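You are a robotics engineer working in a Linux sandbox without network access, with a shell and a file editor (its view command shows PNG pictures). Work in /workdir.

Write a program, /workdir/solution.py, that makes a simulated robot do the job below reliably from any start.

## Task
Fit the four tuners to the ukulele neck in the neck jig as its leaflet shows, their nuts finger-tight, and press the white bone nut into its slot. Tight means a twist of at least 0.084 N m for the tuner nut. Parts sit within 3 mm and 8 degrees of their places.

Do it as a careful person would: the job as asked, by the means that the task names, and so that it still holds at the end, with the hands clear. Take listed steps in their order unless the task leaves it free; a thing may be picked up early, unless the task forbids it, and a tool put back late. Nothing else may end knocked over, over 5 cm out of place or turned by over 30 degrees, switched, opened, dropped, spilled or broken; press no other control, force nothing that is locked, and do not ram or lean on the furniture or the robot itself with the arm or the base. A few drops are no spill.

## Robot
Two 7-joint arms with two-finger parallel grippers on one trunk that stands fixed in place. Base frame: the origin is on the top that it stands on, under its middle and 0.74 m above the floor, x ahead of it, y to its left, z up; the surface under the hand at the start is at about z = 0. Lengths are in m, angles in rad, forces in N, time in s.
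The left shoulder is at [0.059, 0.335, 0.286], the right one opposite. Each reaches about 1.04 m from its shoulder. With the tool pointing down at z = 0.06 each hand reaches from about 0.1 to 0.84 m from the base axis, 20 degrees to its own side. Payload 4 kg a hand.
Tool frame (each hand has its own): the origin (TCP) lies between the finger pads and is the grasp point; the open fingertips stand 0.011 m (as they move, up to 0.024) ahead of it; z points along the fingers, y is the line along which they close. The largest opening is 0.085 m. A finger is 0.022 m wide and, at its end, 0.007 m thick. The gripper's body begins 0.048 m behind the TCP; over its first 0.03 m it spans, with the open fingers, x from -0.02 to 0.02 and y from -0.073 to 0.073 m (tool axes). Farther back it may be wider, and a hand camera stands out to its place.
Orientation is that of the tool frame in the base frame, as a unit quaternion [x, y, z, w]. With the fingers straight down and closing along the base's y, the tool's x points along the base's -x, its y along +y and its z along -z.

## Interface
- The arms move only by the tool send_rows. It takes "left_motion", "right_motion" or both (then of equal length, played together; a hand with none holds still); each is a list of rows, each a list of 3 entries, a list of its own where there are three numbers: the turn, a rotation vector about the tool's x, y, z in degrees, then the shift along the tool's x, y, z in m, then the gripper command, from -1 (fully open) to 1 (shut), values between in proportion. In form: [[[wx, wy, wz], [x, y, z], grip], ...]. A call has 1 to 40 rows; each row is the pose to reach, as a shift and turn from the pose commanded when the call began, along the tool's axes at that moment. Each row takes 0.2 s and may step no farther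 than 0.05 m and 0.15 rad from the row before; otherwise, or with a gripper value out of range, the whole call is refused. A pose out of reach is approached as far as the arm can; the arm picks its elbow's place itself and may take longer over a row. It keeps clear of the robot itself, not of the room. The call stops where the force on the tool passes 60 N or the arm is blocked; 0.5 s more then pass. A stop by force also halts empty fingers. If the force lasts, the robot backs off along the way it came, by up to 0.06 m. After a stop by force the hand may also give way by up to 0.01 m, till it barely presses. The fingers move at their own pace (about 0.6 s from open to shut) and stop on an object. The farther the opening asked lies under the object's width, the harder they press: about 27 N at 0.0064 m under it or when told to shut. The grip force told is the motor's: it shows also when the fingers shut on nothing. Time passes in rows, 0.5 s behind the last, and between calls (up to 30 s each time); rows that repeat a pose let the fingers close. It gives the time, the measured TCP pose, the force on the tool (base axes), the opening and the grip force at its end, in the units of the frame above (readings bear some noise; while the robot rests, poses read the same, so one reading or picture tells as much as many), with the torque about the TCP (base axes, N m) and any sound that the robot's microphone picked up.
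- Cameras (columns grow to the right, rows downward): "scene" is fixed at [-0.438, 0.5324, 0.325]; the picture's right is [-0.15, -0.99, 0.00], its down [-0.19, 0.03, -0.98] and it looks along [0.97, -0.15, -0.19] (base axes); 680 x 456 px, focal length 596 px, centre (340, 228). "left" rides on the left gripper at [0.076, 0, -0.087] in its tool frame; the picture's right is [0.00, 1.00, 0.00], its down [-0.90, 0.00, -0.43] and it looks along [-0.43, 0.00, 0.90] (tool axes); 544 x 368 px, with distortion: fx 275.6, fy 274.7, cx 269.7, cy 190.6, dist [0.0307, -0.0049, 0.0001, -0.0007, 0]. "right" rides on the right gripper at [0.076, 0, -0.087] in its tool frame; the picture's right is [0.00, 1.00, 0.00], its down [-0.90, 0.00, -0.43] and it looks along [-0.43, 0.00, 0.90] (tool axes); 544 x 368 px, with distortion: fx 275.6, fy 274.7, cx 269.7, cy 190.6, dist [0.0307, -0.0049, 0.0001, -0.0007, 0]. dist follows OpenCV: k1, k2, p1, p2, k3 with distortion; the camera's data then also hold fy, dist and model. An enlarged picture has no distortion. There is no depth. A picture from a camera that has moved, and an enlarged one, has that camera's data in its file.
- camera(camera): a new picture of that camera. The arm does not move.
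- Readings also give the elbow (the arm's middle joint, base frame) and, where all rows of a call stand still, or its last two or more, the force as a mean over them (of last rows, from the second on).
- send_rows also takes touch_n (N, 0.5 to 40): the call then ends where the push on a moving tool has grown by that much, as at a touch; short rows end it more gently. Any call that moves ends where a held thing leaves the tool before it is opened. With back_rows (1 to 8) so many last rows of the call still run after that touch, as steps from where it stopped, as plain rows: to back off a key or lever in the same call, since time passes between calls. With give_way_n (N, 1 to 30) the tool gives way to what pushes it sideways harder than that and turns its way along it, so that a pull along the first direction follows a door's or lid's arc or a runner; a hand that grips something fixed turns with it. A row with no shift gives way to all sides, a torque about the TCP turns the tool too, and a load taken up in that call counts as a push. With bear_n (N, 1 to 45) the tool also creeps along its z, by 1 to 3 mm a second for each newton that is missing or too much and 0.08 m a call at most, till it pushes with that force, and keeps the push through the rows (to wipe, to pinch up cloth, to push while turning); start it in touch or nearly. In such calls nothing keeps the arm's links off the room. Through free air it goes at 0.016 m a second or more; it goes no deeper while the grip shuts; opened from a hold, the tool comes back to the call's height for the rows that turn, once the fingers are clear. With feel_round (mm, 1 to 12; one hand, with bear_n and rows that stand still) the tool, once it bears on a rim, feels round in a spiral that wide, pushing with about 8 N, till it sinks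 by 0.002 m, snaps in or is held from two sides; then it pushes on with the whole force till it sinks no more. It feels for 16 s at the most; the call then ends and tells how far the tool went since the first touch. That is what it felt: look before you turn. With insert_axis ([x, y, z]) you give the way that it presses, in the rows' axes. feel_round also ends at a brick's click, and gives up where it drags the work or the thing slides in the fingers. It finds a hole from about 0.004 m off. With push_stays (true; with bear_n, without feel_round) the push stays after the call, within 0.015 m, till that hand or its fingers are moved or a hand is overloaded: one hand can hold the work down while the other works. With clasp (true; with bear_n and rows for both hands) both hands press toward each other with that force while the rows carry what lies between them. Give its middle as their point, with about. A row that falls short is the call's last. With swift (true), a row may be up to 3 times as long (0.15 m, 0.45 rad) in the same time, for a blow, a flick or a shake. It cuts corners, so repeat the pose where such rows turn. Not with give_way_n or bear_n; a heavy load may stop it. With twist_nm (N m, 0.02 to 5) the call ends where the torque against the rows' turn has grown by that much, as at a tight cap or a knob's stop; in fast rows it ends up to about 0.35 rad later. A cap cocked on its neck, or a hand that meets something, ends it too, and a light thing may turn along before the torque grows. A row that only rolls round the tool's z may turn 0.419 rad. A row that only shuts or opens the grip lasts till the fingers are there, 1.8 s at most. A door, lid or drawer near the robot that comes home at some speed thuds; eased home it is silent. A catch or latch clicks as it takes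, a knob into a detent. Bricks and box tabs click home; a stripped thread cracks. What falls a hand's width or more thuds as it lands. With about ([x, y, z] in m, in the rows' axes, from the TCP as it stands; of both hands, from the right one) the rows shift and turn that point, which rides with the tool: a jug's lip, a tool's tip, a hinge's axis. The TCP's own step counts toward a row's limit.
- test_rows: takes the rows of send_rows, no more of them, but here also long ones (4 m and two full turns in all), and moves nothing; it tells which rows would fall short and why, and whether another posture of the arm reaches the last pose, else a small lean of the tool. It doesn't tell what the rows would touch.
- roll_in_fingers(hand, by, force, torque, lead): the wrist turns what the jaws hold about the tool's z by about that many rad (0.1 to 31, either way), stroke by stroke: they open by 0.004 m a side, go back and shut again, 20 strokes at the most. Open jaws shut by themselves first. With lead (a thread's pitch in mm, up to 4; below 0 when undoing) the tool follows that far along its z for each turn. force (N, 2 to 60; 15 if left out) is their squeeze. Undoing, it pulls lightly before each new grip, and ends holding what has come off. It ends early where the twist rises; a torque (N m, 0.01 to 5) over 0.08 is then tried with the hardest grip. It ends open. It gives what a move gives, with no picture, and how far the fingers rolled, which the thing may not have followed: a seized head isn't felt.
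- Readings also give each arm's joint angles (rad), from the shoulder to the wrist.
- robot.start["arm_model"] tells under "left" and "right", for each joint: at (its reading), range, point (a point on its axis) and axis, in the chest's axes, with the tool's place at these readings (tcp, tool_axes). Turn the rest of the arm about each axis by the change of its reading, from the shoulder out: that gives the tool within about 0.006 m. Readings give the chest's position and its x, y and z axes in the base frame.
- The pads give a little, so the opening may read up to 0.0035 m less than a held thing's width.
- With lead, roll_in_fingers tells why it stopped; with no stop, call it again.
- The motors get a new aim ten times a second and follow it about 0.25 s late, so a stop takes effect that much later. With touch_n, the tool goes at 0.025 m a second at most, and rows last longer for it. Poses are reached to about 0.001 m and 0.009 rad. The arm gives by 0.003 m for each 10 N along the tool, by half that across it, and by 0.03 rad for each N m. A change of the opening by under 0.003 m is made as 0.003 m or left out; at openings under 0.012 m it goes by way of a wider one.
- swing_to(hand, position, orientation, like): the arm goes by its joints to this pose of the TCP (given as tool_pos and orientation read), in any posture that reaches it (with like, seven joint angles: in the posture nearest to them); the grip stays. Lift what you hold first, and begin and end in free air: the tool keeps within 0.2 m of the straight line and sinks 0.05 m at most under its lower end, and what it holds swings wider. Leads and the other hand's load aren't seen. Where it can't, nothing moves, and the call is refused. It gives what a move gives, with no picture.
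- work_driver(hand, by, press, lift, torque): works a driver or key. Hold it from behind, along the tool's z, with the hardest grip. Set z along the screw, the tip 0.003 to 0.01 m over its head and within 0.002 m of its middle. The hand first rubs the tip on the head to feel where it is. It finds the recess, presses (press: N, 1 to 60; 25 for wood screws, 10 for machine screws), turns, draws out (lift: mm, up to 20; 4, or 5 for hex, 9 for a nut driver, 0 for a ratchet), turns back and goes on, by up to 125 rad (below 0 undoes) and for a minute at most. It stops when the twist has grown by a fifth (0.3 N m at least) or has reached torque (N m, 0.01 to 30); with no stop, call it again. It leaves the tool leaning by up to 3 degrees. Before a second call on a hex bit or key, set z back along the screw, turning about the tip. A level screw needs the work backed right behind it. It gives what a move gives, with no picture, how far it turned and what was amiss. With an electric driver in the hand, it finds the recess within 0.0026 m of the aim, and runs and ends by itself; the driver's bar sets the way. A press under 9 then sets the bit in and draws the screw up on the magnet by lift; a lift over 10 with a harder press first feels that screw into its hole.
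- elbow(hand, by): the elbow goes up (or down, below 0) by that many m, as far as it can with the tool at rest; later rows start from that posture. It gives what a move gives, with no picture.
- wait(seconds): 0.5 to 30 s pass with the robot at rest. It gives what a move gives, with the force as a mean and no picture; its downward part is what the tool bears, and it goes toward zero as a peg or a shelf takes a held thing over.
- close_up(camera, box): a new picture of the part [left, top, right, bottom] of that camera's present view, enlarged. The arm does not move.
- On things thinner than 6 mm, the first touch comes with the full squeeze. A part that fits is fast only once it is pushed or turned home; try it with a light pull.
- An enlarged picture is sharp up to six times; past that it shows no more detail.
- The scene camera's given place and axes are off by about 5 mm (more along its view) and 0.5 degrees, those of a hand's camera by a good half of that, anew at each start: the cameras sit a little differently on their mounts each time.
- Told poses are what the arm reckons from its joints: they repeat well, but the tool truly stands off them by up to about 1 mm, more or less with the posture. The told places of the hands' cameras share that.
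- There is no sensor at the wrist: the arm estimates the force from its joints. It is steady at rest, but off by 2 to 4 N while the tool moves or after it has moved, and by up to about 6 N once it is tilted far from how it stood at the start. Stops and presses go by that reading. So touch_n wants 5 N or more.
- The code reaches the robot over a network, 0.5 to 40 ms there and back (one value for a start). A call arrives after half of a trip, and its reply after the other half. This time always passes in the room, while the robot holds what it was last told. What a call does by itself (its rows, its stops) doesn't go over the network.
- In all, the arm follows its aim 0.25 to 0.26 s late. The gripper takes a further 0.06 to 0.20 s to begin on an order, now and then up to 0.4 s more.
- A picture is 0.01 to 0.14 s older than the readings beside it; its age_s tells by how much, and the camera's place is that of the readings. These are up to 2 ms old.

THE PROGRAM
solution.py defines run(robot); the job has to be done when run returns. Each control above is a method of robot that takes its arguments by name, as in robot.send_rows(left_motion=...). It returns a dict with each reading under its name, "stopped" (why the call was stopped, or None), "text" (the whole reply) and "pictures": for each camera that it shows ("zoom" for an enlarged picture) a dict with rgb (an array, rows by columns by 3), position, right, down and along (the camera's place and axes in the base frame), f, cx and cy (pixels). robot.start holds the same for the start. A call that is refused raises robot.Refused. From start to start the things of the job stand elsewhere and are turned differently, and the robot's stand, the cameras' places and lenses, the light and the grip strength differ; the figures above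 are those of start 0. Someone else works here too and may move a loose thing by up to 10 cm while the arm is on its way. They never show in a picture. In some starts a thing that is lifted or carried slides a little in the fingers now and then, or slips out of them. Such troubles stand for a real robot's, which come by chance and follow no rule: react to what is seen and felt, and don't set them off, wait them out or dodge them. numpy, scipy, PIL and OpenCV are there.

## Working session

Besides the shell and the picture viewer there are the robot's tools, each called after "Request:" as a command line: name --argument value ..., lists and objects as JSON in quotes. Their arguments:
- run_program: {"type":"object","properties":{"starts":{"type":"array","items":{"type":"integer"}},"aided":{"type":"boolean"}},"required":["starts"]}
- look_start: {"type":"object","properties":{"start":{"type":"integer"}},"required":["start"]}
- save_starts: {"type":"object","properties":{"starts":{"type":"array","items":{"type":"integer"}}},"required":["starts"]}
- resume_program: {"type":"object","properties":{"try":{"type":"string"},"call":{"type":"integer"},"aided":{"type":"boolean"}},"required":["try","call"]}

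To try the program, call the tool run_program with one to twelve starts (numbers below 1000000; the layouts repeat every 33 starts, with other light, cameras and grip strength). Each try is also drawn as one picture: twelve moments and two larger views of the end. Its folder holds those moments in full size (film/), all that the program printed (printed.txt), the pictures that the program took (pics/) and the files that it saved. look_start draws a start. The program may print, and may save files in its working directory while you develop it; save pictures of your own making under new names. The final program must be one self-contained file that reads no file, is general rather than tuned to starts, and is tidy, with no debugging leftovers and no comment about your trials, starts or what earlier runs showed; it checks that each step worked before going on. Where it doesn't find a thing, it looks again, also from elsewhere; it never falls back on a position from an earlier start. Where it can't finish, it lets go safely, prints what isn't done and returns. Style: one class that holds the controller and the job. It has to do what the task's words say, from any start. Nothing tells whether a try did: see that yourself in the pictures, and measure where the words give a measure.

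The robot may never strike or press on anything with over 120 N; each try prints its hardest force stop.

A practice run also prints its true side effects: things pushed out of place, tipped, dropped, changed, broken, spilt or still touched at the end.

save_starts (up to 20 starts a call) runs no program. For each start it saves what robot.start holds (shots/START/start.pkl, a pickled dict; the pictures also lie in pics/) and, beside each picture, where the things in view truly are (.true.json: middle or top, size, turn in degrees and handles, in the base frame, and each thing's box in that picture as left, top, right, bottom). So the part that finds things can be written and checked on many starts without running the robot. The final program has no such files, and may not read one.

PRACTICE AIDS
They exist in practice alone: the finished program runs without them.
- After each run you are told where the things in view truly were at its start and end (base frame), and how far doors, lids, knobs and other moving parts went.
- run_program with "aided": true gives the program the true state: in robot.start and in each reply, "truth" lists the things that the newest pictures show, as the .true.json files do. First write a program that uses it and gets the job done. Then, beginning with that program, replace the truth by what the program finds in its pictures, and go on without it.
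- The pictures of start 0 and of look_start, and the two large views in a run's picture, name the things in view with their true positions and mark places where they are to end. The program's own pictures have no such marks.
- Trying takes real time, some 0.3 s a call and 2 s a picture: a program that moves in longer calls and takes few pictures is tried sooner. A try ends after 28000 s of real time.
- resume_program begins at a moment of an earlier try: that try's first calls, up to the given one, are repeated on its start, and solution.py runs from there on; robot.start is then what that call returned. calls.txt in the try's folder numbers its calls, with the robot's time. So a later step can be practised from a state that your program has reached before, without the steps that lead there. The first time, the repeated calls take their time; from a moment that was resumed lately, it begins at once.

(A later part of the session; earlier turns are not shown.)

Request:
run_program --starts '[6,23,0,5]' --aided true

```text
start 6: the program ran to its end; ended at 380 s after 238 calls; force stops 0; side effects: none; picture: runs/014_start6/film.png
truly, at the start (base frame, m): ukulele neck middle [0.43, 0.148, 0.011], turned -86.0 degrees; ukulele tuner middle [0.052, -0.115, 0.021], turned 119.0 degrees; brass tuner washer middle [0.409, -0.137, 0.013], turned -76.0 degrees; ukulele tuner middle [0.431, -0.072, 0.021], turned -98.0 degrees; brass tuner washer middle [0.397, -0.181, 0.015], turned -86.0 degrees; ukulele tuner middle [0.225, -0.011, 0.021], turned -142.0 degrees; brass tuner washer middle [0.4, -0.22, 0.015], turned -90.0 degrees; ukulele tuner middle [0.306, -0.223, 0.021], turned 134.0 degrees; brass tuner washer middle [0.405, -0.272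, 0.007], turned -94.0 degrees; tuner nut middle [0.231, -0.18, 0.003], turned 28.0 degrees; tuner nut middle [0.488, -0.093, 0.003], turned -125.0 degrees; tuner nut middle [0.442, -0.329, 0.003], turned 154.0 degrees; tuner nut middle [0.132, -0.038, 0.003], turned 57.0 degrees; white bone nut middle [0.054, -0.166, 0.005], turned 41.0 degrees; tuner leaflet middle [0.629, 0.01, 0.133], turned -90.0 degrees; maple spacer middle [0.362, -0.45, 0.016], turned -90.0 degrees
truly, at the end (base frame, m): ukulele neck middle [0.32, 0.112, 0.034], turned -90.0 degrees; ukulele tuner middle [0.288, 0.014, 0.033], turned 90.0 degrees; brass tuner washer middle [0.409, -0.137, 0.013], turned -76.0 degrees; ukulele tuner middle [0.288, -0.034, 0.033], turned 90.0 degrees; brass tuner washer middle [0.397, -0.181, 0.015], turned -86.0 degrees; ukulele tuner middle [0.352, 0.014, 0.033], turned -90.0 degrees; brass tuner washer middle [0.339, -0.034, 0.037], turned -37.0 degrees; ukulele tuner middle [0.352, -0.034, 0.033], turned -90.0 degrees; brass tuner washer middle [0.403, -0.272, 0.007], turned -96.0 degrees; tuner nut middle [0.231, -0.18, 0.003], turned 28.0 degrees; tuner nut middle [0.488, -0.093, 0.003], turned -125.0 degrees; tuner nut middle [0.442, -0.329, 0.003], turned 154.0 degrees; tuner nut middle [0.132, -0.038, 0.003], turned 57.0 degrees; white bone nut middle [0.054, -0.166, 0.005], turned 41.0 degrees; pickup base plate middle [0.341, -0.613, 0.024], turned -90.0 degrees
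Stopped: no washer could be picked up.
Not done: washer, washer, washer, nut, nut, nut, nut, bone nut.

start 23: the program ran to its end; ended at 359 s after 235 calls; force stops 0; side effects: none; picture: runs/014_start23/film.png
truly, at the start (base frame, m): ukulele neck middle [0.431, 0.314, 0.011], turned -87.0 degrees; ukulele tuner middle [0.178, 0.089, 0.021], turned -25.0 degrees; brass tuner washer middle [0.39, -0.037, 0.012], turned -100.0 degrees; ukulele tuner middle [0.199, -0.208, 0.021], turned 86.0 degrees; brass tuner washer middle [0.397, -0.07, 0.011], turned -89.0 degrees; ukulele tuner middle [0.474, -0.082, 0.021], turned 115.0 degrees; brass tuner washer middle [0.401, -0.108, 0.007], turned -89.0 degrees; ukulele tuner middle [0.27, -0.04, 0.021], turned 68.0 degrees; brass tuner washer middle [0.397, -0.173, 0.007], turned -92.0 degrees; tuner nut middle [0.328, -0.105, 0.003], turned -125.0 degrees; tuner nut middle [0.279, -0.148, 0.003], turned -175.0 degrees; tuner nut middle [0.348, -0.203, 0.003], turned -178.0 degrees; white bone nut middle [0.487, -0.216, 0.005], turned 32.0 degrees; tuner leaflet middle [0.622, 0.063, 0.133], turned -91.0 degrees; maple spacer middle [0.362, -0.35, 0.016], turned -90.0 degrees; cream slug coil middle [0.425, -0.39, 0.006], turned -90.0 degrees
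truly, at the end (base frame, m): ukulele neck middle [0.32, 0.213, 0.034], turned -90.0 degrees; ukulele tuner middle [0.352, 0.114, 0.033], turned -90.0 degrees; brass tuner washer middle [0.32, 0.089, 0.037], turned -117.0 degrees; ukulele tuner middle [0.352, 0.066, 0.033], turned -90.0 degrees; brass tuner washer middle [0.397, -0.07, 0.011], turned -89.0 degrees; ukulele tuner middle [0.288, 0.114, 0.033], turned 90.0 degrees; brass tuner washer middle [0.404, -0.109, 0.007], turned -91.0 degrees; ukulele tuner middle [0.288, 0.066, 0.033], turned 91.0 degrees; brass tuner washer middle [0.4, -0.173, 0.007], turned -92.0 degrees; tuner nut middle [0.328, -0.105, 0.003], turned -125.0 degrees; tuner nut middle [0.279, -0.148, 0.003], turned -175.0 degrees; tuner nut middle [0.348, -0.203, 0.003], turned -178.0 degrees; white bone nut middle [0.487, -0.216, 0.005], turned 32.0 degrees
Stopped: no washer could be picked up.
Not done: washer, washer, washer, washer, nut, nut, nut, nut, bone nut.

start 0: the program ran to its end; ended at 424 s after 239 calls; force stops 0; side effects: none; picture: runs/014_start0/film.png
truly, at the start (base frame, m): ukulele neck middle [0.828, 0.492, 0.011], turned -130.0 degrees; ukulele tuner middle [0.408, 0.496, 0.021], turned -157.0 degrees; brass tuner washer middle [0.573, 0.29, 0.015], turned -135.0 degrees; ukulele tuner middle [0.539, 0.58, 0.021], turned -62.0 degrees; brass tuner washer middle [0.553, 0.258, 0.013], turned -125.0 degrees; ukulele tuner middle [0.336, 0.366, 0.021], turned 160.0 degrees; brass tuner washer middle [0.522, 0.228, 0.015], turned -132.0 degrees; ukulele tuner middle [0.528, 0.325, 0.021], turned 117.0 degrees; brass tuner washer middle [0.488, 0.205, 0.015], turned -135.0 degrees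; tuner nut middle [0.442, 0.296, 0.003], turned -120.0 degrees; tuner nut middle [0.282, 0.336, 0.003], turned 85.0 degrees; tuner nut middle [0.646, 0.339, 0.003], turned -153.0 degrees; tuner nut middle [0.47, 0.335, 0.003], turned 112.0 degrees; white bone nut middle [0.456, 0.535, 0.005], turned -44.0 degrees; pickup leaflet middle [0.409, -0.197, 0.133], turned -135.0 degrees; cream slug coil middle [0.343, 0.025, 0.006], turned -135.0 degrees
truly, at the end (base frame, m): ukulele neck middle [0.696, 0.525, 0.034], turned -135.0 degrees; ukulele tuner middle [0.569, 0.444, 0.033], turned 45.0 degrees; brass tuner washer middle [0.606, 0.407, 0.037], turned -127.0 degrees; ukulele tuner middle [0.649, 0.433, 0.033], turned -135.0 degrees; brass tuner washer middle [0.606, 0.435, 0.037], turned -104.0 degrees; ukulele tuner middle [0.614, 0.399, 0.033], turned -135.0 degrees; brass tuner washer middle [0.641, 0.441, 0.037], turned -121.0 degrees; ukulele tuner middle [0.603, 0.478, 0.033], turned 45.0 degrees; brass tuner washer middle [0.578, 0.435, 0.037], turned -123.0 degrees; tuner nut middle [0.442, 0.296, 0.003], turned -120.0 degrees; tuner nut middle [0.282, 0.336, 0.003], turned 85.0 degrees; tuner nut middle [0.646, 0.339, 0.003], turned -153.0 degrees; tuner nut middle [0.47, 0.335, 0.003], turned 112.0 degrees; white bone nut middle [0.456, 0.535, 0.005], turned -44.0 degrees; pickup leaflet middle [0.409, -0.197, 0.133], turned -135.0 degrees
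Stopped: no washer was found.
Not done: washer, nut, nut, nut, nut, bone nut.

start 5: the program ran to its end; ended at 492 s after 212 calls; force stops 0; side effects: none; picture: runs/014_start5/film.png
truly, at the start (base frame, m): ukulele neck middle [0.316, 0.214, 0.011], turned -89.0 degrees; ukulele tuner middle [0.157, -0.151, 0.021], turned -173.0 degrees; brass tuner washer middle [0.251, -0.092, 0.015], turned -96.0 degrees; ukulele tuner middle [0.313, -0.068, 0.021], turned -144.0 degrees; brass tuner washer middle [0.25, -0.13, 0.015], turned -90.0 degrees; ukulele tuner middle [0.065, 0.12, 0.021], turned 89.0 degrees; brass tuner washer middle [0.25, -0.17, 0.015], turned -90.0 degrees; brass tuner washer middle [0.254, -0.209, 0.015], turned -98.0 degrees; tuner nut middle [0.392, -0.187, 0.003], turned -125.0 degrees; tuner nut middle [0.308, -0.121, 0.003], turned 67.0 degrees; tuner nut middle [0.345, -0.14, 0.003], turned -24.0 degrees; tuner nut middle [0.341, -0.238, 0.003], turned 44.0 degrees; white bone nut middle [-0.051, -0.109, 0.005], turned -154.0 degrees; tuner leaflet middle [0.479, 0.06, 0.133], turned -90.0 degrees; pickup leaflet middle [0.479, -0.55, 0.133], turned -90.0 degrees
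truly, at the end (base frame, m): ukulele neck middle [0.316, 0.214, 0.011], turned -89.0 degrees; ukulele tuner middle [0.145, -0.061, 0.022], turned -126.0 degrees; brass tuner washer middle [0.251, -0.092, 0.015], turned -96.0 degrees; ukulele tuner middle [0.274, -0.033, 0.021], turned -147.0 degrees; brass tuner washer middle [0.25, -0.13, 0.015], turned -90.0 degrees; ukulele tuner middle [0.159, 0.001, 0.027], turned -117.0 degrees; brass tuner washer middle [0.25, -0.17, 0.015], turned -90.0 degrees; ukulele tuner middle [0.202, 0.016, 0.033], turned -90.0 degrees; tuner nut middle [0.392, -0.187, 0.003], turned -125.0 degrees; tuner nut middle [0.308, -0.121, 0.003], turned 67.0 degrees; tuner nut middle [0.345, -0.14, 0.003], turned -24.0 degrees; white bone nut middle [-0.051, -0.109, 0.005], turned -154.0 degrees; tuner leaflet middle [0.479, 0.06, 0.133], turned -90.0 degrees; pickup leaflet middle [0.479, -0.55, 0.133], turned -90.0 degrees
Stopped: the tuner would not go in.
Not done: tuner, tuner, tuner, neck, washer, washer, washer, washer, nut, nut, nut, nut, bone nut.
```

```bash
cd /workdir; cat > dev/ev.sh <<'E'
#!/bin/bash
# events of a log, without routine calls
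grep -vE "^#[0-9]+ (t[0-9.]+ (send_|swing|wait)|picture)|^   truth|^known" "$1" | cut -c1-${2:-170}
E
chmod +x dev/ev.sh; dev/ev.sh runs/014_start5/log.txt | head -90; grep -c . runs/014_start5/log.txt; grep "stopped" runs/014_start5/log.txt | grep -v "as much as was asked" | sed -e 's/ q\[[^]]*\]//' | cut -c1-250
```

```text
== state 36 before tuner (-24, -20)
pinpoint tuner True [ 0.1578 -0.1377  0.      4.8171] [ 0.1569 -0.1382 -0.      4.8278]
grasp left tuner [ 0.1569 -0.1382  0.028 ] z axis [ 0.  0. -1.] 
grasped True
PUT BACK tuner [ 0.181  -0.0624  0.0918]
LOOKED ROUND [('tuner', 0.94, [0.077, 0.122]), ('neck', 0.97, [0.319, 0.092]), ('tuner', 0.82, [0.307, -0.057]), ('washer', 1.0, [0.252, -0.128]), ('nut', 0.96, [0.309, -
pinpoint tuner True [ 0.1832 -0.2482  0.      3.9794] [ 0.1829 -0.2488  0.      3.9335]
grasp left tuner [ 0.1829 -0.2488  0.028 ] z axis [ 0.  0. -1.] 
grasped True
PUT BACK tuner [ 0.1922 -0.2131  0.0927]
LOOKED ROUND [('tuner', 0.94, [0.077, 0.122]), ('neck', 0.97, [0.319, 0.092]), ('tuner', 0.82, [0.307, -0.057]), ('nut', 0.96, [0.346, -0.138]), ('bone nut', 0.92, [-0.04
pinpoint tuner True [ 0.1922 -0.2167  0.      3.351 ] [ 0.1925 -0.2167  0.      3.3847]
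grasp left tuner [ 0.1925 -0.2167  0.028 ] z axis [ 0.  0. -1.] 
grasped True
held tuner 0.83 [-1.5688 -0.     -0.0141  0.      0.132   0.    ]
mark 0.83 [ 0.0551 -0.0387 -0.0819  0.0649]
short tuner [0.5717 0.1142 3.3226]
felt [ 1.0717 -0.9858  0.4226]
shows [(0.81, np.float64(0.4)), (0.86, np.float64(0.9))]
== state 84 before tuner (-24, 20)
pinpoint tuner True [0.077  0.1216 0.     3.1416] [0.0769 0.1199 0.     3.1462]
grasp right tuner [0.0769 0.1199 0.028 ] z axis [ 0.  0. -1.] 
grasped True
PUT BACK tuner [0.1411 0.0375 0.092 ]
LOOKED ROUND [('neck', 0.97, [0.319, 0.092]), ('tuner', 0.82, [0.307, -0.057]), ('nut', 0.96, [0.346, -0.138]), ('bone nut', 0.92, [-0.049, -0.109]), ('nut', 0.96, [0.393
pinpoint tuner False [ 0.3065 -0.0568  0.      5.236 ] [ 0.3065 -0.0568  0.      5.236 ]
LOOKED ROUND [('neck', 0.97, [0.319, 0.092]), ('bone nut', 0.92, [-0.049, -0.109]), ('washer', 1.0, [0.255, -0.208]), ('washer', 1.0, [0.252, -0.128]), ('nut', 0.93, [0.3
pinpoint tuner True [ 0.2597 -0.0124  0.      5.236 ] [ 0.2605 -0.0136  0.      5.325 ]
grasp right tuner [ 0.2605 -0.0136  0.028 ] z axis [ 0.  0. -1.] 
grasped True
held tuner 0.84 [ 0.7619  0.     -0.0055 -0.      0.0682 -0.    ]
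mark 0.68 [-0.1415  0.0374 -0.0709 -0.4722]
short tuner [-0.1671  0.9366 20.4892]
felt [ 2.0329  3.3366 20.8892]
held tuner 0.49 [-1.4798  0.      0.0008 -0.      0.2042 -0.    ]
mark 0.72 [-0.035   0.0945 -0.0023 -1.6706]
short tuner [ 0.6703 -0.5461 20.6201]
felt [ 2.3703 -0.9461 21.0201]
PUT BACK tuner None
pinpoint tuner True [ 0.2605 -0.0136  0.      5.325 ] [ 0.2598 -0.0118  0.      5.3045]
grasp right tuner [ 0.2598 -0.0118  0.028 ] z axis [ 0.  0. -1.] 
grasped True
held tuner 0.51 [ 0.4631  0.      0.0152 -0.      0.3152 -0.    ]
mark 0.73 [-0.1171 -0.0262 -0.0124 -1.8969]
short tuner [0.6594 0.4711 9.7097]
felt [-7.1406 -1.4289  8.5097]
held tuner 0.35 [ 0.1347  0.     -0.0069 -0.     -0.3045 -0.    ]
mark 0.69 [-0.442   0.1809  0.0026  0.0939]
short tuner [0.2789 0.4056 9.7019]
felt [-3.2211  2.8056  8.8019]
PUT BACK tuner None
pinpoint tuner True [ 0.2598 -0.0118  0.      5.3045] [ 0.2609 -0.0136  0.      5.3069]
grasp right tuner [ 0.2609 -0.0136  0.028 ] z axis [ 0.  0. -1.] 
grasped True
held tuner 0.9 [ 0.5769  0.      0.0203 -0.      0.2554 -0.    ]
mark 0.7 [ 0.0814  0.139  -0.0361 -0.0978]
short tuner [ 0.4969  2.3432 -0.3715]
shows [(0.32, np.float64(4.4)), (0.77, np.float64(5.8))]
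grasp right tuner [0.1501 0.0185 0.0399] z axis [-0.006   0.01   -0.9999] 
grasped True
PUT BACK tuner None
pinpoint tuner True [ 0.2609 -0.0136  0.      5.3069] [ 0.2639 -0.0182  0.      5.2858]
grasp right tuner [ 0.2639 -0.0182  0.028 ] z axis [ 0.  0. -1.] 
grasped True
held tuner 0.9 [-0.1399  0.      0.0024  0.      0.2504 -0.    ]
mark 0.7 [-0.1887  0.0325 -0.0475 -1.0688]
short tuner [0.9199 0.3288 0.5578]
shows [(0.25, np.float64(8.6)), (0.77, np.float64(7.7))]
grasp right tuner [0.1508 0.0164 0.0403] z axis [ 0.006  0.004 -1.   ] 
grasped True
PUT BACK tuner None
== state 208 end
312
#44 t111.7 swing l n0  p[0.181, -0.0624, 0.0918] F[0.3, 0.3, 0.7] T w0.0000 f29 stopped (left hand): the held thing left the tool; the commanded pose is now the measured one
#59 t136.8 swing l n0  p[0.1922, -0.2131, 0.0927] F[-0.9, 1.7, 0.2] T w0.0000 f28 stopped (left hand): the held thing left the tool; the commanded pose is now the measured one
#81 t202.1 send_ l n4 {'bear_n': 8, 'feel_round': 3} p[0.1897, 0.0158, 0.0402] F[1.0, 0.1, 2.5] T[0.1, 0.05, 0.13] w0.0220 f38 the left tool went since the first touch: [0.0004, -0.0006, -0.0029] / stopped in row 4 (left hand): it sank and bears agai
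#95 t229.8 swing r n0  p[0.1411, 0.0375, 0.092] F[0.1, -0.2, -0.2] T w0.0000 f26 stopped (right hand): the held thing left the tool; the commanded pose is now the measured one
```

```bash
cd /workdir; dev/ev.sh runs/014_start6/log.txt 150 | head -80
```

```text
== state 32 before tuner (-24, -20)
pinpoint tuner False [ 0.3139 -0.2159  0.      3.9794] [ 0.3139 -0.2159  0.      3.9794]
LOOKED ROUND [('tuner', 0.87, [0.218, -0.005]), ('nut', 0.97, [0.132, -0.041]), ('neck', 0.97, [0.439, 0.025]), ('tuner', 0.83, [0.062, -0.113]), ('bo
pinpoint tuner True [ 0.3439 -0.1283  0.      3.9794] [ 0.3459 -0.1292 -0.      3.9454]
grasp left tuner [ 0.3459 -0.1292  0.028 ] z axis [ 0.  0. -1.] 
grasped True
held tuner 0.72 [-1.5371  0.      0.0026  0.      0.0948 -0.    ]
mark 0.84 [-0.0488 -0.3622 -0.1991 -0.0355]
short tuner [0.2161 0.0126 3.7166]
felt [ 0.6161 -0.3874  0.9166]
shows [(0.81, np.float64(0.8)), (0.88, np.float64(1.8))]
== state 53 before tuner (-24, 20)
pinpoint tuner True [ 0.4174 -0.0697  0.      6.0737] [ 0.4204 -0.0706 -0.      6.1298]
grasp left tuner [ 0.4204 -0.0706  0.028 ] z axis [ 0.  0. -1.] 
grasped True
held tuner 0.8 [ 0.7783 -0.      0.0057 -0.      0.0478  0.    ]
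mark 0.75 [-0.4161  0.1914  0.0057 -2.0519]
short tuner [0.0216 0.0725 0.3084]
shows [(0.8, np.float64(0.4)), (0.87, np.float64(0.4))]
== state 68 before tuner (24, -20)
pinpoint tuner True [ 0.2175 -0.0052  0.      5.4454] [ 0.2191 -0.0028 -0.      5.3636]
grasp left tuner [ 0.2191 -0.0028  0.028 ] z axis [ 0.  0. -1.] 
grasped True
held tuner 0.97 [-0.2823  0.     -0.021  -0.     -0.2429  0.    ]
mark 0.65 [ 0.2527 -0.1438  0.0017 -1.5357]
short tuner [0.0701 0.4034 0.4393]
shows [(0.91, np.float64(0.6)), (0.79, np.float64(0.9))]
== state 83 before tuner (24, 20)
pinpoint tuner True [ 0.0619 -0.1127  0.      3.7699] [ 0.063  -0.1106  0.      3.6224]
grasp left tuner [ 0.063  -0.1106  0.028 ] z axis [ 0.  0. -1.] 
grasped True
held tuner 0.76 [-0.189   0.     -0.0196  0.     -0.363  -0.    ]
mark 0.41 [0.2049 0.1271 0.1362 2.689 ]
short tuner [ 0.3232 -0.178  -0.3969]
shows [(0.8, np.float64(0.8)), (0.84, np.float64(1.6))]
== state 98 before neck (0, 0)
pinpoint neck True [0.4389 0.0249 0.     1.6872] [0.4415 0.0259 0.     1.6599]
grasp left neck [0.433  0.1205 0.0269] z axis [ 0.  0. -1.] 
grasped True
held neck 0.99 [-0.3353  0.0057  0.0361  0.3851  1.3927  5.7588]
mark 1.0 [ 0.8347  0.5559  0.0728 -0.0255]
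short neck [-0.0289  0.0741 -0.0888]
pressed 0.1357905665082329 False
== state 118 before washer (-24, -20)
pinpoint washer False [ 0.4078 -0.1369  0.012   0.    ] [ 0.4104 -0.1361  0.0066  0.     -0.9387  0.2659]
LOOKED ROUND [('nut', 0.97, [0.132, -0.041]), ('bone nut', 0.88, [0.053, -0.17]), ('washer', 1.0, [0.402, -0.273]), ('washer', 1.0, [0.397, -0.18]), (
pinpoint washer True [ 0.403  -0.2224  0.012   0.    ] [ 0.4002 -0.2206  0.014   0.     -0.0175  0.0164]
grasp left washer [ 0.4002 -0.2206  0.0367] z axis [ 0.  0. -1.] 
grasped True
held washer 0.58 [-0.266   0.0037  0.168   0.2248 32.4844 -0.    ]
mark 1.0 [-0.6902 -0.8718 -0.009   0.    ]
short washer [-0.1294  0.2925  2.6895]
shows [(0.88, np.float64(1.8))]
== state 146 before washer (-24, 20)
pinpoint washer True [ 0.3973 -0.1804  0.012   0.    ] [ 0.4011 -0.1815  0.0084  0.     -0.2355 -0.1956]
pinpoint washer False [ 0.4011 -0.1815  0.0084  0.     -0.2355 -0.1956] [ 0.4028 -0.1819  0.0114  0.     -0.106   0.7275]
LOOKED ROUND [('nut', 0.97, [0.132, -0.041]), ('bone nut', 0.88, [0.053, -0.17]), ('washer', 1.0, [0.402, -0.273]), ('nut', 0.97, [0.231, -0.181]), ('
pinpoint washer True [ 0.4021 -0.2726  0.012   0.    ] [ 0.4045 -0.2734  0.006   0.      0.0031 -0.0097]
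grasp right washer [ 0.4045 -0.2794  0.0302] z axis [ 0.  0. -1.] 
grasped False
pinpoint washer True [ 0.4045 -0.2734  0.006   0.      0.0031 -0.0097] [ 0.406  -0.2739  0.006   0.     -0.0444  0.0212]
grasp right washer [ 0.406  -0.2799  0.0302] z axis [ 0.  0. -1.] 
grasped False
pinpoint washer True [ 0.406  -0.2739  0.006   0.     -0.0444  0.0212] [ 0.4034 -0.2735  0.006   0.      0.0158  0.0206]
grasp right washer [ 0.4034 -0.2795  0.0302] z axis [ 0.  0. -1.] 
grasped False
pinpoint washer True [ 0.4034 -0.2735  0.006   0.      0.0158  0.0206] [ 0.4026 -0.2704  0.      0.     -0.0568 -0.0667]
grasp right washer [ 0.4026 -0.2764  0.0242] z axis [ 0.  0. -1.] 
grasped False
pinpoint washer True [ 0.4026 -0.2704  0.      0.     -0.0568 -0.0667] [ 0.4023 -0.2735  0.006   0.      0.0258 -0.0399]
grasp right washer [ 0.4023 -0.2795  0.0302] z axis [ 0.  0. -1.] 
grasped False
pinpoint washer True [ 0.4023 -0.2735  0.006   0.      0.0258 -0.0399] [ 0.4032 -0.2736  0.0061  0.      0.8544  0.0773]
grasp right washer [ 0.4037 -0.2796  0.0287] z axis [ 0.  0. -1.] tilted
grasped False
pinpoint washer True [ 0.4032 -0.2736  0.0061  0.      0.8544  0.0773] [ 0.4036 -0.2731  0.006   0.      0.0404 -0.0138]
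grasp right washer [ 0.4036 -0.2791  0.0302] z axis [ 0.  0. -1.] 
grasped False
== state 236 end
```

```bash
cd /workdir; grep -n -A8 "grasp right washer" runs/014_start6/log.txt | head -24 | sed -e 's/ q\[[^]]*\]//' | cut -c1-260; echo; grep -A22 "tilted" runs/014_start0/log.txt | head -40 | sed -e 's/ q\[[^]]*\]//' | cut -c1-230; echo;  dev/ev.sh runs/014_start23/log.txt 150 | sed -n '/before washer/,$p' | head -30
```

```text
256:grasp right washer [ 0.4045 -0.2794  0.0302] z axis [ 0.  0. -1.] 
257-#168 t296.1 send_ r n1  p[0.4046, -0.28, 0.0868] F[1.0, 0.2, 1.7] T w0.0252 f0 
258-#169 t299.6 send_ r n15 {'touch_n': 7.0} p[0.4039, -0.2793, 0.0297] F[0.2, -0.2, 5.1] T[-0.13, -0.07, -0.15] w0.0252 f0 
259-#170 t300.7 send_ r n1  p[0.4044, -0.2793, 0.0312] F[-1.1, 0.6, 9.3] T w0.0000 f21 
260-#171 t302.1 send_ r n1  p[0.4044, -0.2793, 0.0312] F[-0.4, 0.6, 0.7] T w0.0240 f0 
261-#172 t303.0 send_ r n2  p[0.4041, -0.2793, 0.0893] F[0.5, -0.9, -0.4] T w0.0240 f0 
262-grasped False
263-#173 t304.1 send_ r n1  p[0.4042, -0.2793, 0.0889] F[0.6, -1.0, -0.3] T w0.0704 f0 
264-#174 t304.9 swing r n0  p[0.4043, -0.2794, 0.092] F[0.3, -1.1, -0.1] T w0.0704 f0 
--
271:grasp right washer [ 0.406  -0.2799  0.0302] z axis [ 0.  0. -1.] 
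272-#179 t308.2 send_ r n1  p[0.406, -0.2794, 0.0871] F[-0.4, 0.6, -0.4] T w0.0252 f0 
273-#180 t312.2 send_ r n15 {'touch_n': 7.0} p[0.4061, -0.2797, 0.0297] F[-0.8, 0.6, 1.3] T[-0.21, -0.33, 0.15] w0.0252 f0 stopped in row 15 (right hand): the force on the tool changed by as much as was asked; the commanded pose now lies on the row's line, as 
274-#181 t313.3 send_ r n1  p[0.4065, -0.2794, 0.0314] F[-1.6, 0.0, 5.0] T w0.0000 f20 
275-#182 t314.6 send_ r n1  p[0.4063, -0.2795, 0.0313] F[-0.9, 0.7, 0.5] T w0.0240 f0 
276-#183 t315.5 send_ r n2  p[0.4063, -0.2796, 0.0914] F[-0.2, 0.0, 0.5] T w0.0240 f0 
277-grasped False
278-#184 t317.1 send_ r n1  p[0.4061, -0.2798, 0.0908] F[-0.2, 0.0, 0.4] T w0.0704 f0 
279-#185 t317.8 swing r n0  p[0.4061, -0.2796, 0.0917] F[-0.4, 0.4, 0.1] T w0.0704 f0 
--
286:grasp right washer [ 0.4034 -0.2795  0.0302] z axis [ 0.  0. -1.] 
287-#190 t321.1 send_ r n1  p[0.403, -0.2795, 0.087] F[1.6, -0.3, 0.1] T w0.0252 f0 
288-#191 t324.6 send_ r n15 {'touch_n': 7.0} p[0.403, -0.2793, 0.0295] F[-1.0, 0.2, 5.9] T[-0.01, 0.09, 0.15] w0.0257 f1 
289-#192 t325.7 send_ r n1  p[0.4038, -0.2791, 0.0312] F[-1.3, 1.3, 10.2] T w0.0000 f21 

grasp left washer [0.56   0.2592 0.035 ] z axis [ 0.  0. -1.] tilted
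#189 t302.3 send_ l n1  p[0.5604, 0.2591, 0.087] F[-1.4, 0.3, -0.1] T w0.0252 f0 
#190 t305.6 send_ l n14 {'touch_n': 7.0} p[0.5602, 0.2592, 0.0347] F[-1.1, 0.0, 1.9] T[-0.09, -0.16, 0.08] w0.0252 f0 
#191 t306.5 send_ l n1  p[0.5603, 0.2592, 0.0348] F[-1.0, -0.1, 2.2] T w0.0148 f26 
#192 t307.8 send_ l n4  p[0.5601, 0.259, 0.0922] F[-1.3, 0.1, 0.4] T w0.0148 f27 
grasped True
#193 t309.5 swing l n0  p[0.6126, 0.4429, 0.0919] F[-0.8, 0.9, 0.9] T w0.0148 f27 
#194 t310.3 send_ l n1  p[0.6134, 0.4428, 0.0725] F[-0.9, 0.6, 0.1] T w0.0148 f27 
#195 t312.1 send_ l n5 {'touch_n': 5} p[0.6132, 0.4426, 0.0644] F[-1.1, -0.7, 1.5] T[0.08, -0.02, 0.13] w0.0148 f27 stopped in row 5 (left hand): the force on the tool changed by as much as was asked; the commanded pose now lies o
#196 t313.0 send_ l n1  p[0.6131, 0.4426, 0.0643] F[-1.0, -0.8, 0.8] T w0.0237 f0 
#197 t314.4 send_ l n4 {'touch_n': 7.0} p[0.6138, 0.4428, 0.06] F[-2.7, -0.3, 3.4] T[0.08, -0.22, -0.01] w0.0237 f0 
#198 t315.7 send_ l n1  p[0.615, 0.4434, 0.0615] F[-0.5, 0.5, 7.1] T w0.0000 f17 
#199 t316.8 send_ l n3  p[0.6139, 0.4429, 0.0837] F[-0.7, 1.1, 0.5] T w0.0000 f22 stopped in row 3 (left hand): the held thing left the tool; the commanded pose is now the measured one
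PUT BACK washer [0.6139 0.4429 0.0837]
#200 t317.7 send_ l n1  p[0.6135, 0.4429, 0.0836] F[-0.6, -0.6, 0.2] T w0.0239 f0 
#201 t318.4 send_ l n1  p[0.614, 0.4428, 0.0918] F[-1.9, -0.2, 0.1] T w0.0239 f0 
#202 t319.2 swing l n0  p[0.6139, 0.4428, 0.0915] F[-2.2, -0.2, 0.3] T w0.0239 f0 
#203 t320.3 send_ l n3  p[0.614, 0.4428, 0.1701] F[-1.8, 0.2, -0.1] T w0.0853 f0 
   truth {'name': 'brass tuner washer', 'centre': [0.606, 0.435, 0.037], 'yaw': -104.0, 'tilt': 0, 'foot_top_z': [0.036, 0.038]} rel tcp [-11.562   -0.5965 133.0655]
#204 picture v0204_look_round
LOOKED ROUND [('bone nut', 0.94, [0.457, 0.534]), ('nut', 0.96, [0.441, 0.295]), ('nut', 0.9, [0.282, 0.334]), ('nut', 0.93, [0.646, 0.34]), ('nut', 0.93, [0.47, 0.335])]
#205 t331.1 swing l n0  p[0.7287, 0.562, 0.2897] F[0.2, 0.2, -0.7] T w0.0853 f0 
   truth {'name': 'ukulele neck', 'centre': [0.696, 0.525, 0.034], 'yaw': -135.0, 'tilt': 0, 'foot_top_z': [0.024, 0.045]} rel tcp [123.3553  -3.3919 229.3311]

== state 113 before washer (-24, -20)
pinpoint washer True [ 0.39   -0.0369  0.012   0.    ] [ 0.3902 -0.0372  0.0124  0.     -0.8523 -0.3676]
pinpoint washer True [ 0.3902 -0.0372  0.0124  0.     -0.8523 -0.3676] [ 0.3903 -0.037   0.0124  0.     -0.8471 -0.3945]
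grasp left washer [ 0.3868 -0.0321  0.0351] z axis [ 0.  0. -1.] tilted
grasped True
PUT BACK washer [0.3198 0.0971 0.0855]
LOOKED ROUND [('washer', 1.0, [0.399, -0.106]), ('washer', 1.0, [0.396, -0.07]), ('nut', 0.94, [0.328, -0.104]), ('nut', 0.96, [0.121, -0.267]), ('nut
pinpoint washer True [ 0.3992 -0.1062  0.012   0.    ] [ 0.4006 -0.1077  0.006   0.      0.0456 -0.0281]
grasp left washer [ 0.4006 -0.1017  0.0302] z axis [ 0.  0. -1.] 
grasped False
pinpoint washer True [ 0.4006 -0.1077  0.006   0.      0.0456 -0.0281] [ 0.4075 -0.108   0.006   0.      0.0202 -0.0043]
grasp left washer [ 0.4075 -0.102   0.0302] z axis [ 0.  0. -1.] 
grasped False
pinpoint washer True [ 0.4075 -0.108   0.006   0.      0.0202 -0.0043] [ 0.4088 -0.1079  0.006   0.      0.0108 -0.0122]
grasp left washer [ 0.4088 -0.1019  0.0302] z axis [ 0.  0. -1.] 
grasped False
pinpoint washer True [ 0.4088 -0.1079  0.006   0.      0.0108 -0.0122] [ 0.4084 -0.1083  0.006   0.     -0.0276  0.0418]
grasp left washer [ 0.4084 -0.1023  0.0302] z axis [ 0.  0. -1.] 
grasped False
pinpoint washer True [ 0.4084 -0.1083  0.006   0.     -0.0276  0.0418] [ 0.4082 -0.1087  0.006   0.      0.0263 -0.0148]
grasp left washer [ 0.4082 -0.1027  0.0302] z axis [ 0.  0. -1.] 
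grasped False
pinpoint washer True [ 0.4082 -0.1087  0.006   0.      0.0263 -0.0148] [ 0.4056 -0.1091  0.006   0.      0.0156 -0.0042]
grasp left washer [ 0.4056 -0.1031  0.0302] z axis [ 0.  0. -1.] 
grasped False
pinpoint washer True [ 0.3946 -0.1724  0.012   0.    ] [ 0.3959 -0.1729  0.006   0.      0.0036  0.0101]
grasp left washer [ 0.3959 -0.1789  0.0302] z axis [ 0.  0. -1.] 
grasped False
pinpoint washer True [ 0.3959 -0.1729  0.006   0.      0.0036  0.0101] [ 0.3956 -0.173   0.006   0.      0.0219  0.0104]
grasp left washer [ 0.3956 -0.179   0.0302] z axis [ 0.  0. -1.] 
```

View /workdir/runs/014_start5/film.png

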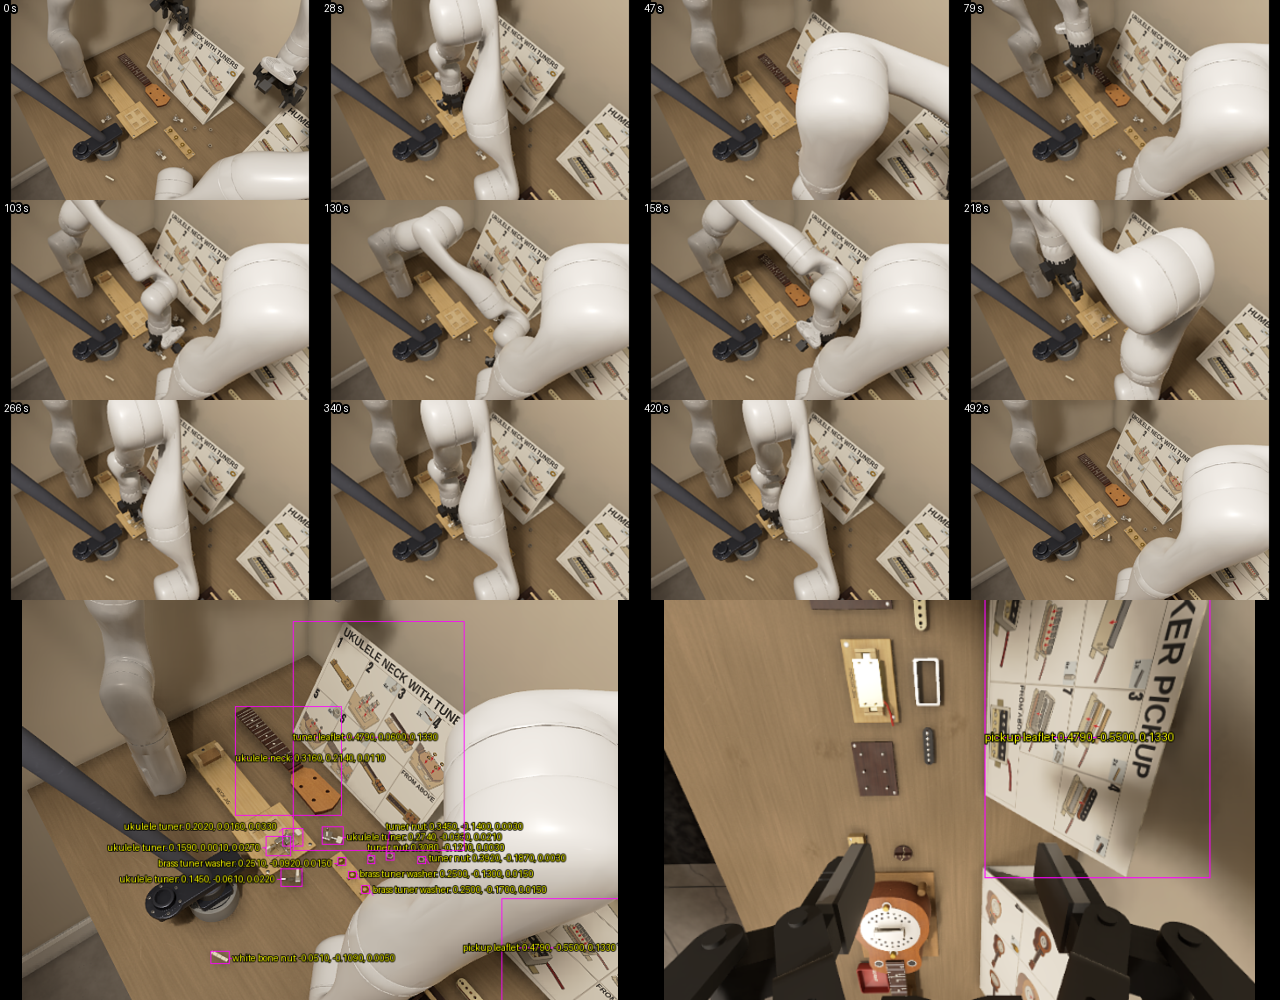

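```bash
cd /workdir && wc -l src/*.py dev/*.py && cat src/a_vision.py
```

```text
    38 dev/base.py
    22 dev/build.py
    29 dev/cal0.py
    28 dev/cal1.py
    60 dev/core0.py
    67 dev/devwrap.py
    22 dev/e1.py
    48 dev/e2.py
    30 dev/e3.py
     6 dev/ed.py
     8 dev/full.py
    21 dev/geo1.py
    32 dev/geo2.py
    25 dev/geo3.py
    46 dev/m1.py
    11 dev/m2.py
     4 dev/m3.py
    34 dev/m4.py
    13 dev/mont.py
    13 dev/names.py
    28 dev/s1.py
    25 dev/s2.py
    24 dev/s3.py
  1178 dev/sol.py
    18 dev/t1.py
    15 dev/t2.py
    45 dev/t3.py
    22 dev/t4.py
    11 dev/t5.py
    16 dev/t6.py
    34 dev/t7.py
    27 dev/t8.py
    13 dev/table.py
     8 dev/truth.py
    30 dev/util.py
   116 dev/v0.py
    19 dev/w0.py
     8 dev/w1.py
  2194 totalwc: 'src/*.py': No such file or directory
```

```bash
cd /workdir && cat src/b_control.py
```

```text
cat: src/b_control.py: No such file or directory
```

```bash
cd /workdir && cat src/c_fetch.py
```

```text
cat: src/c_fetch.py: No such file or directory
```

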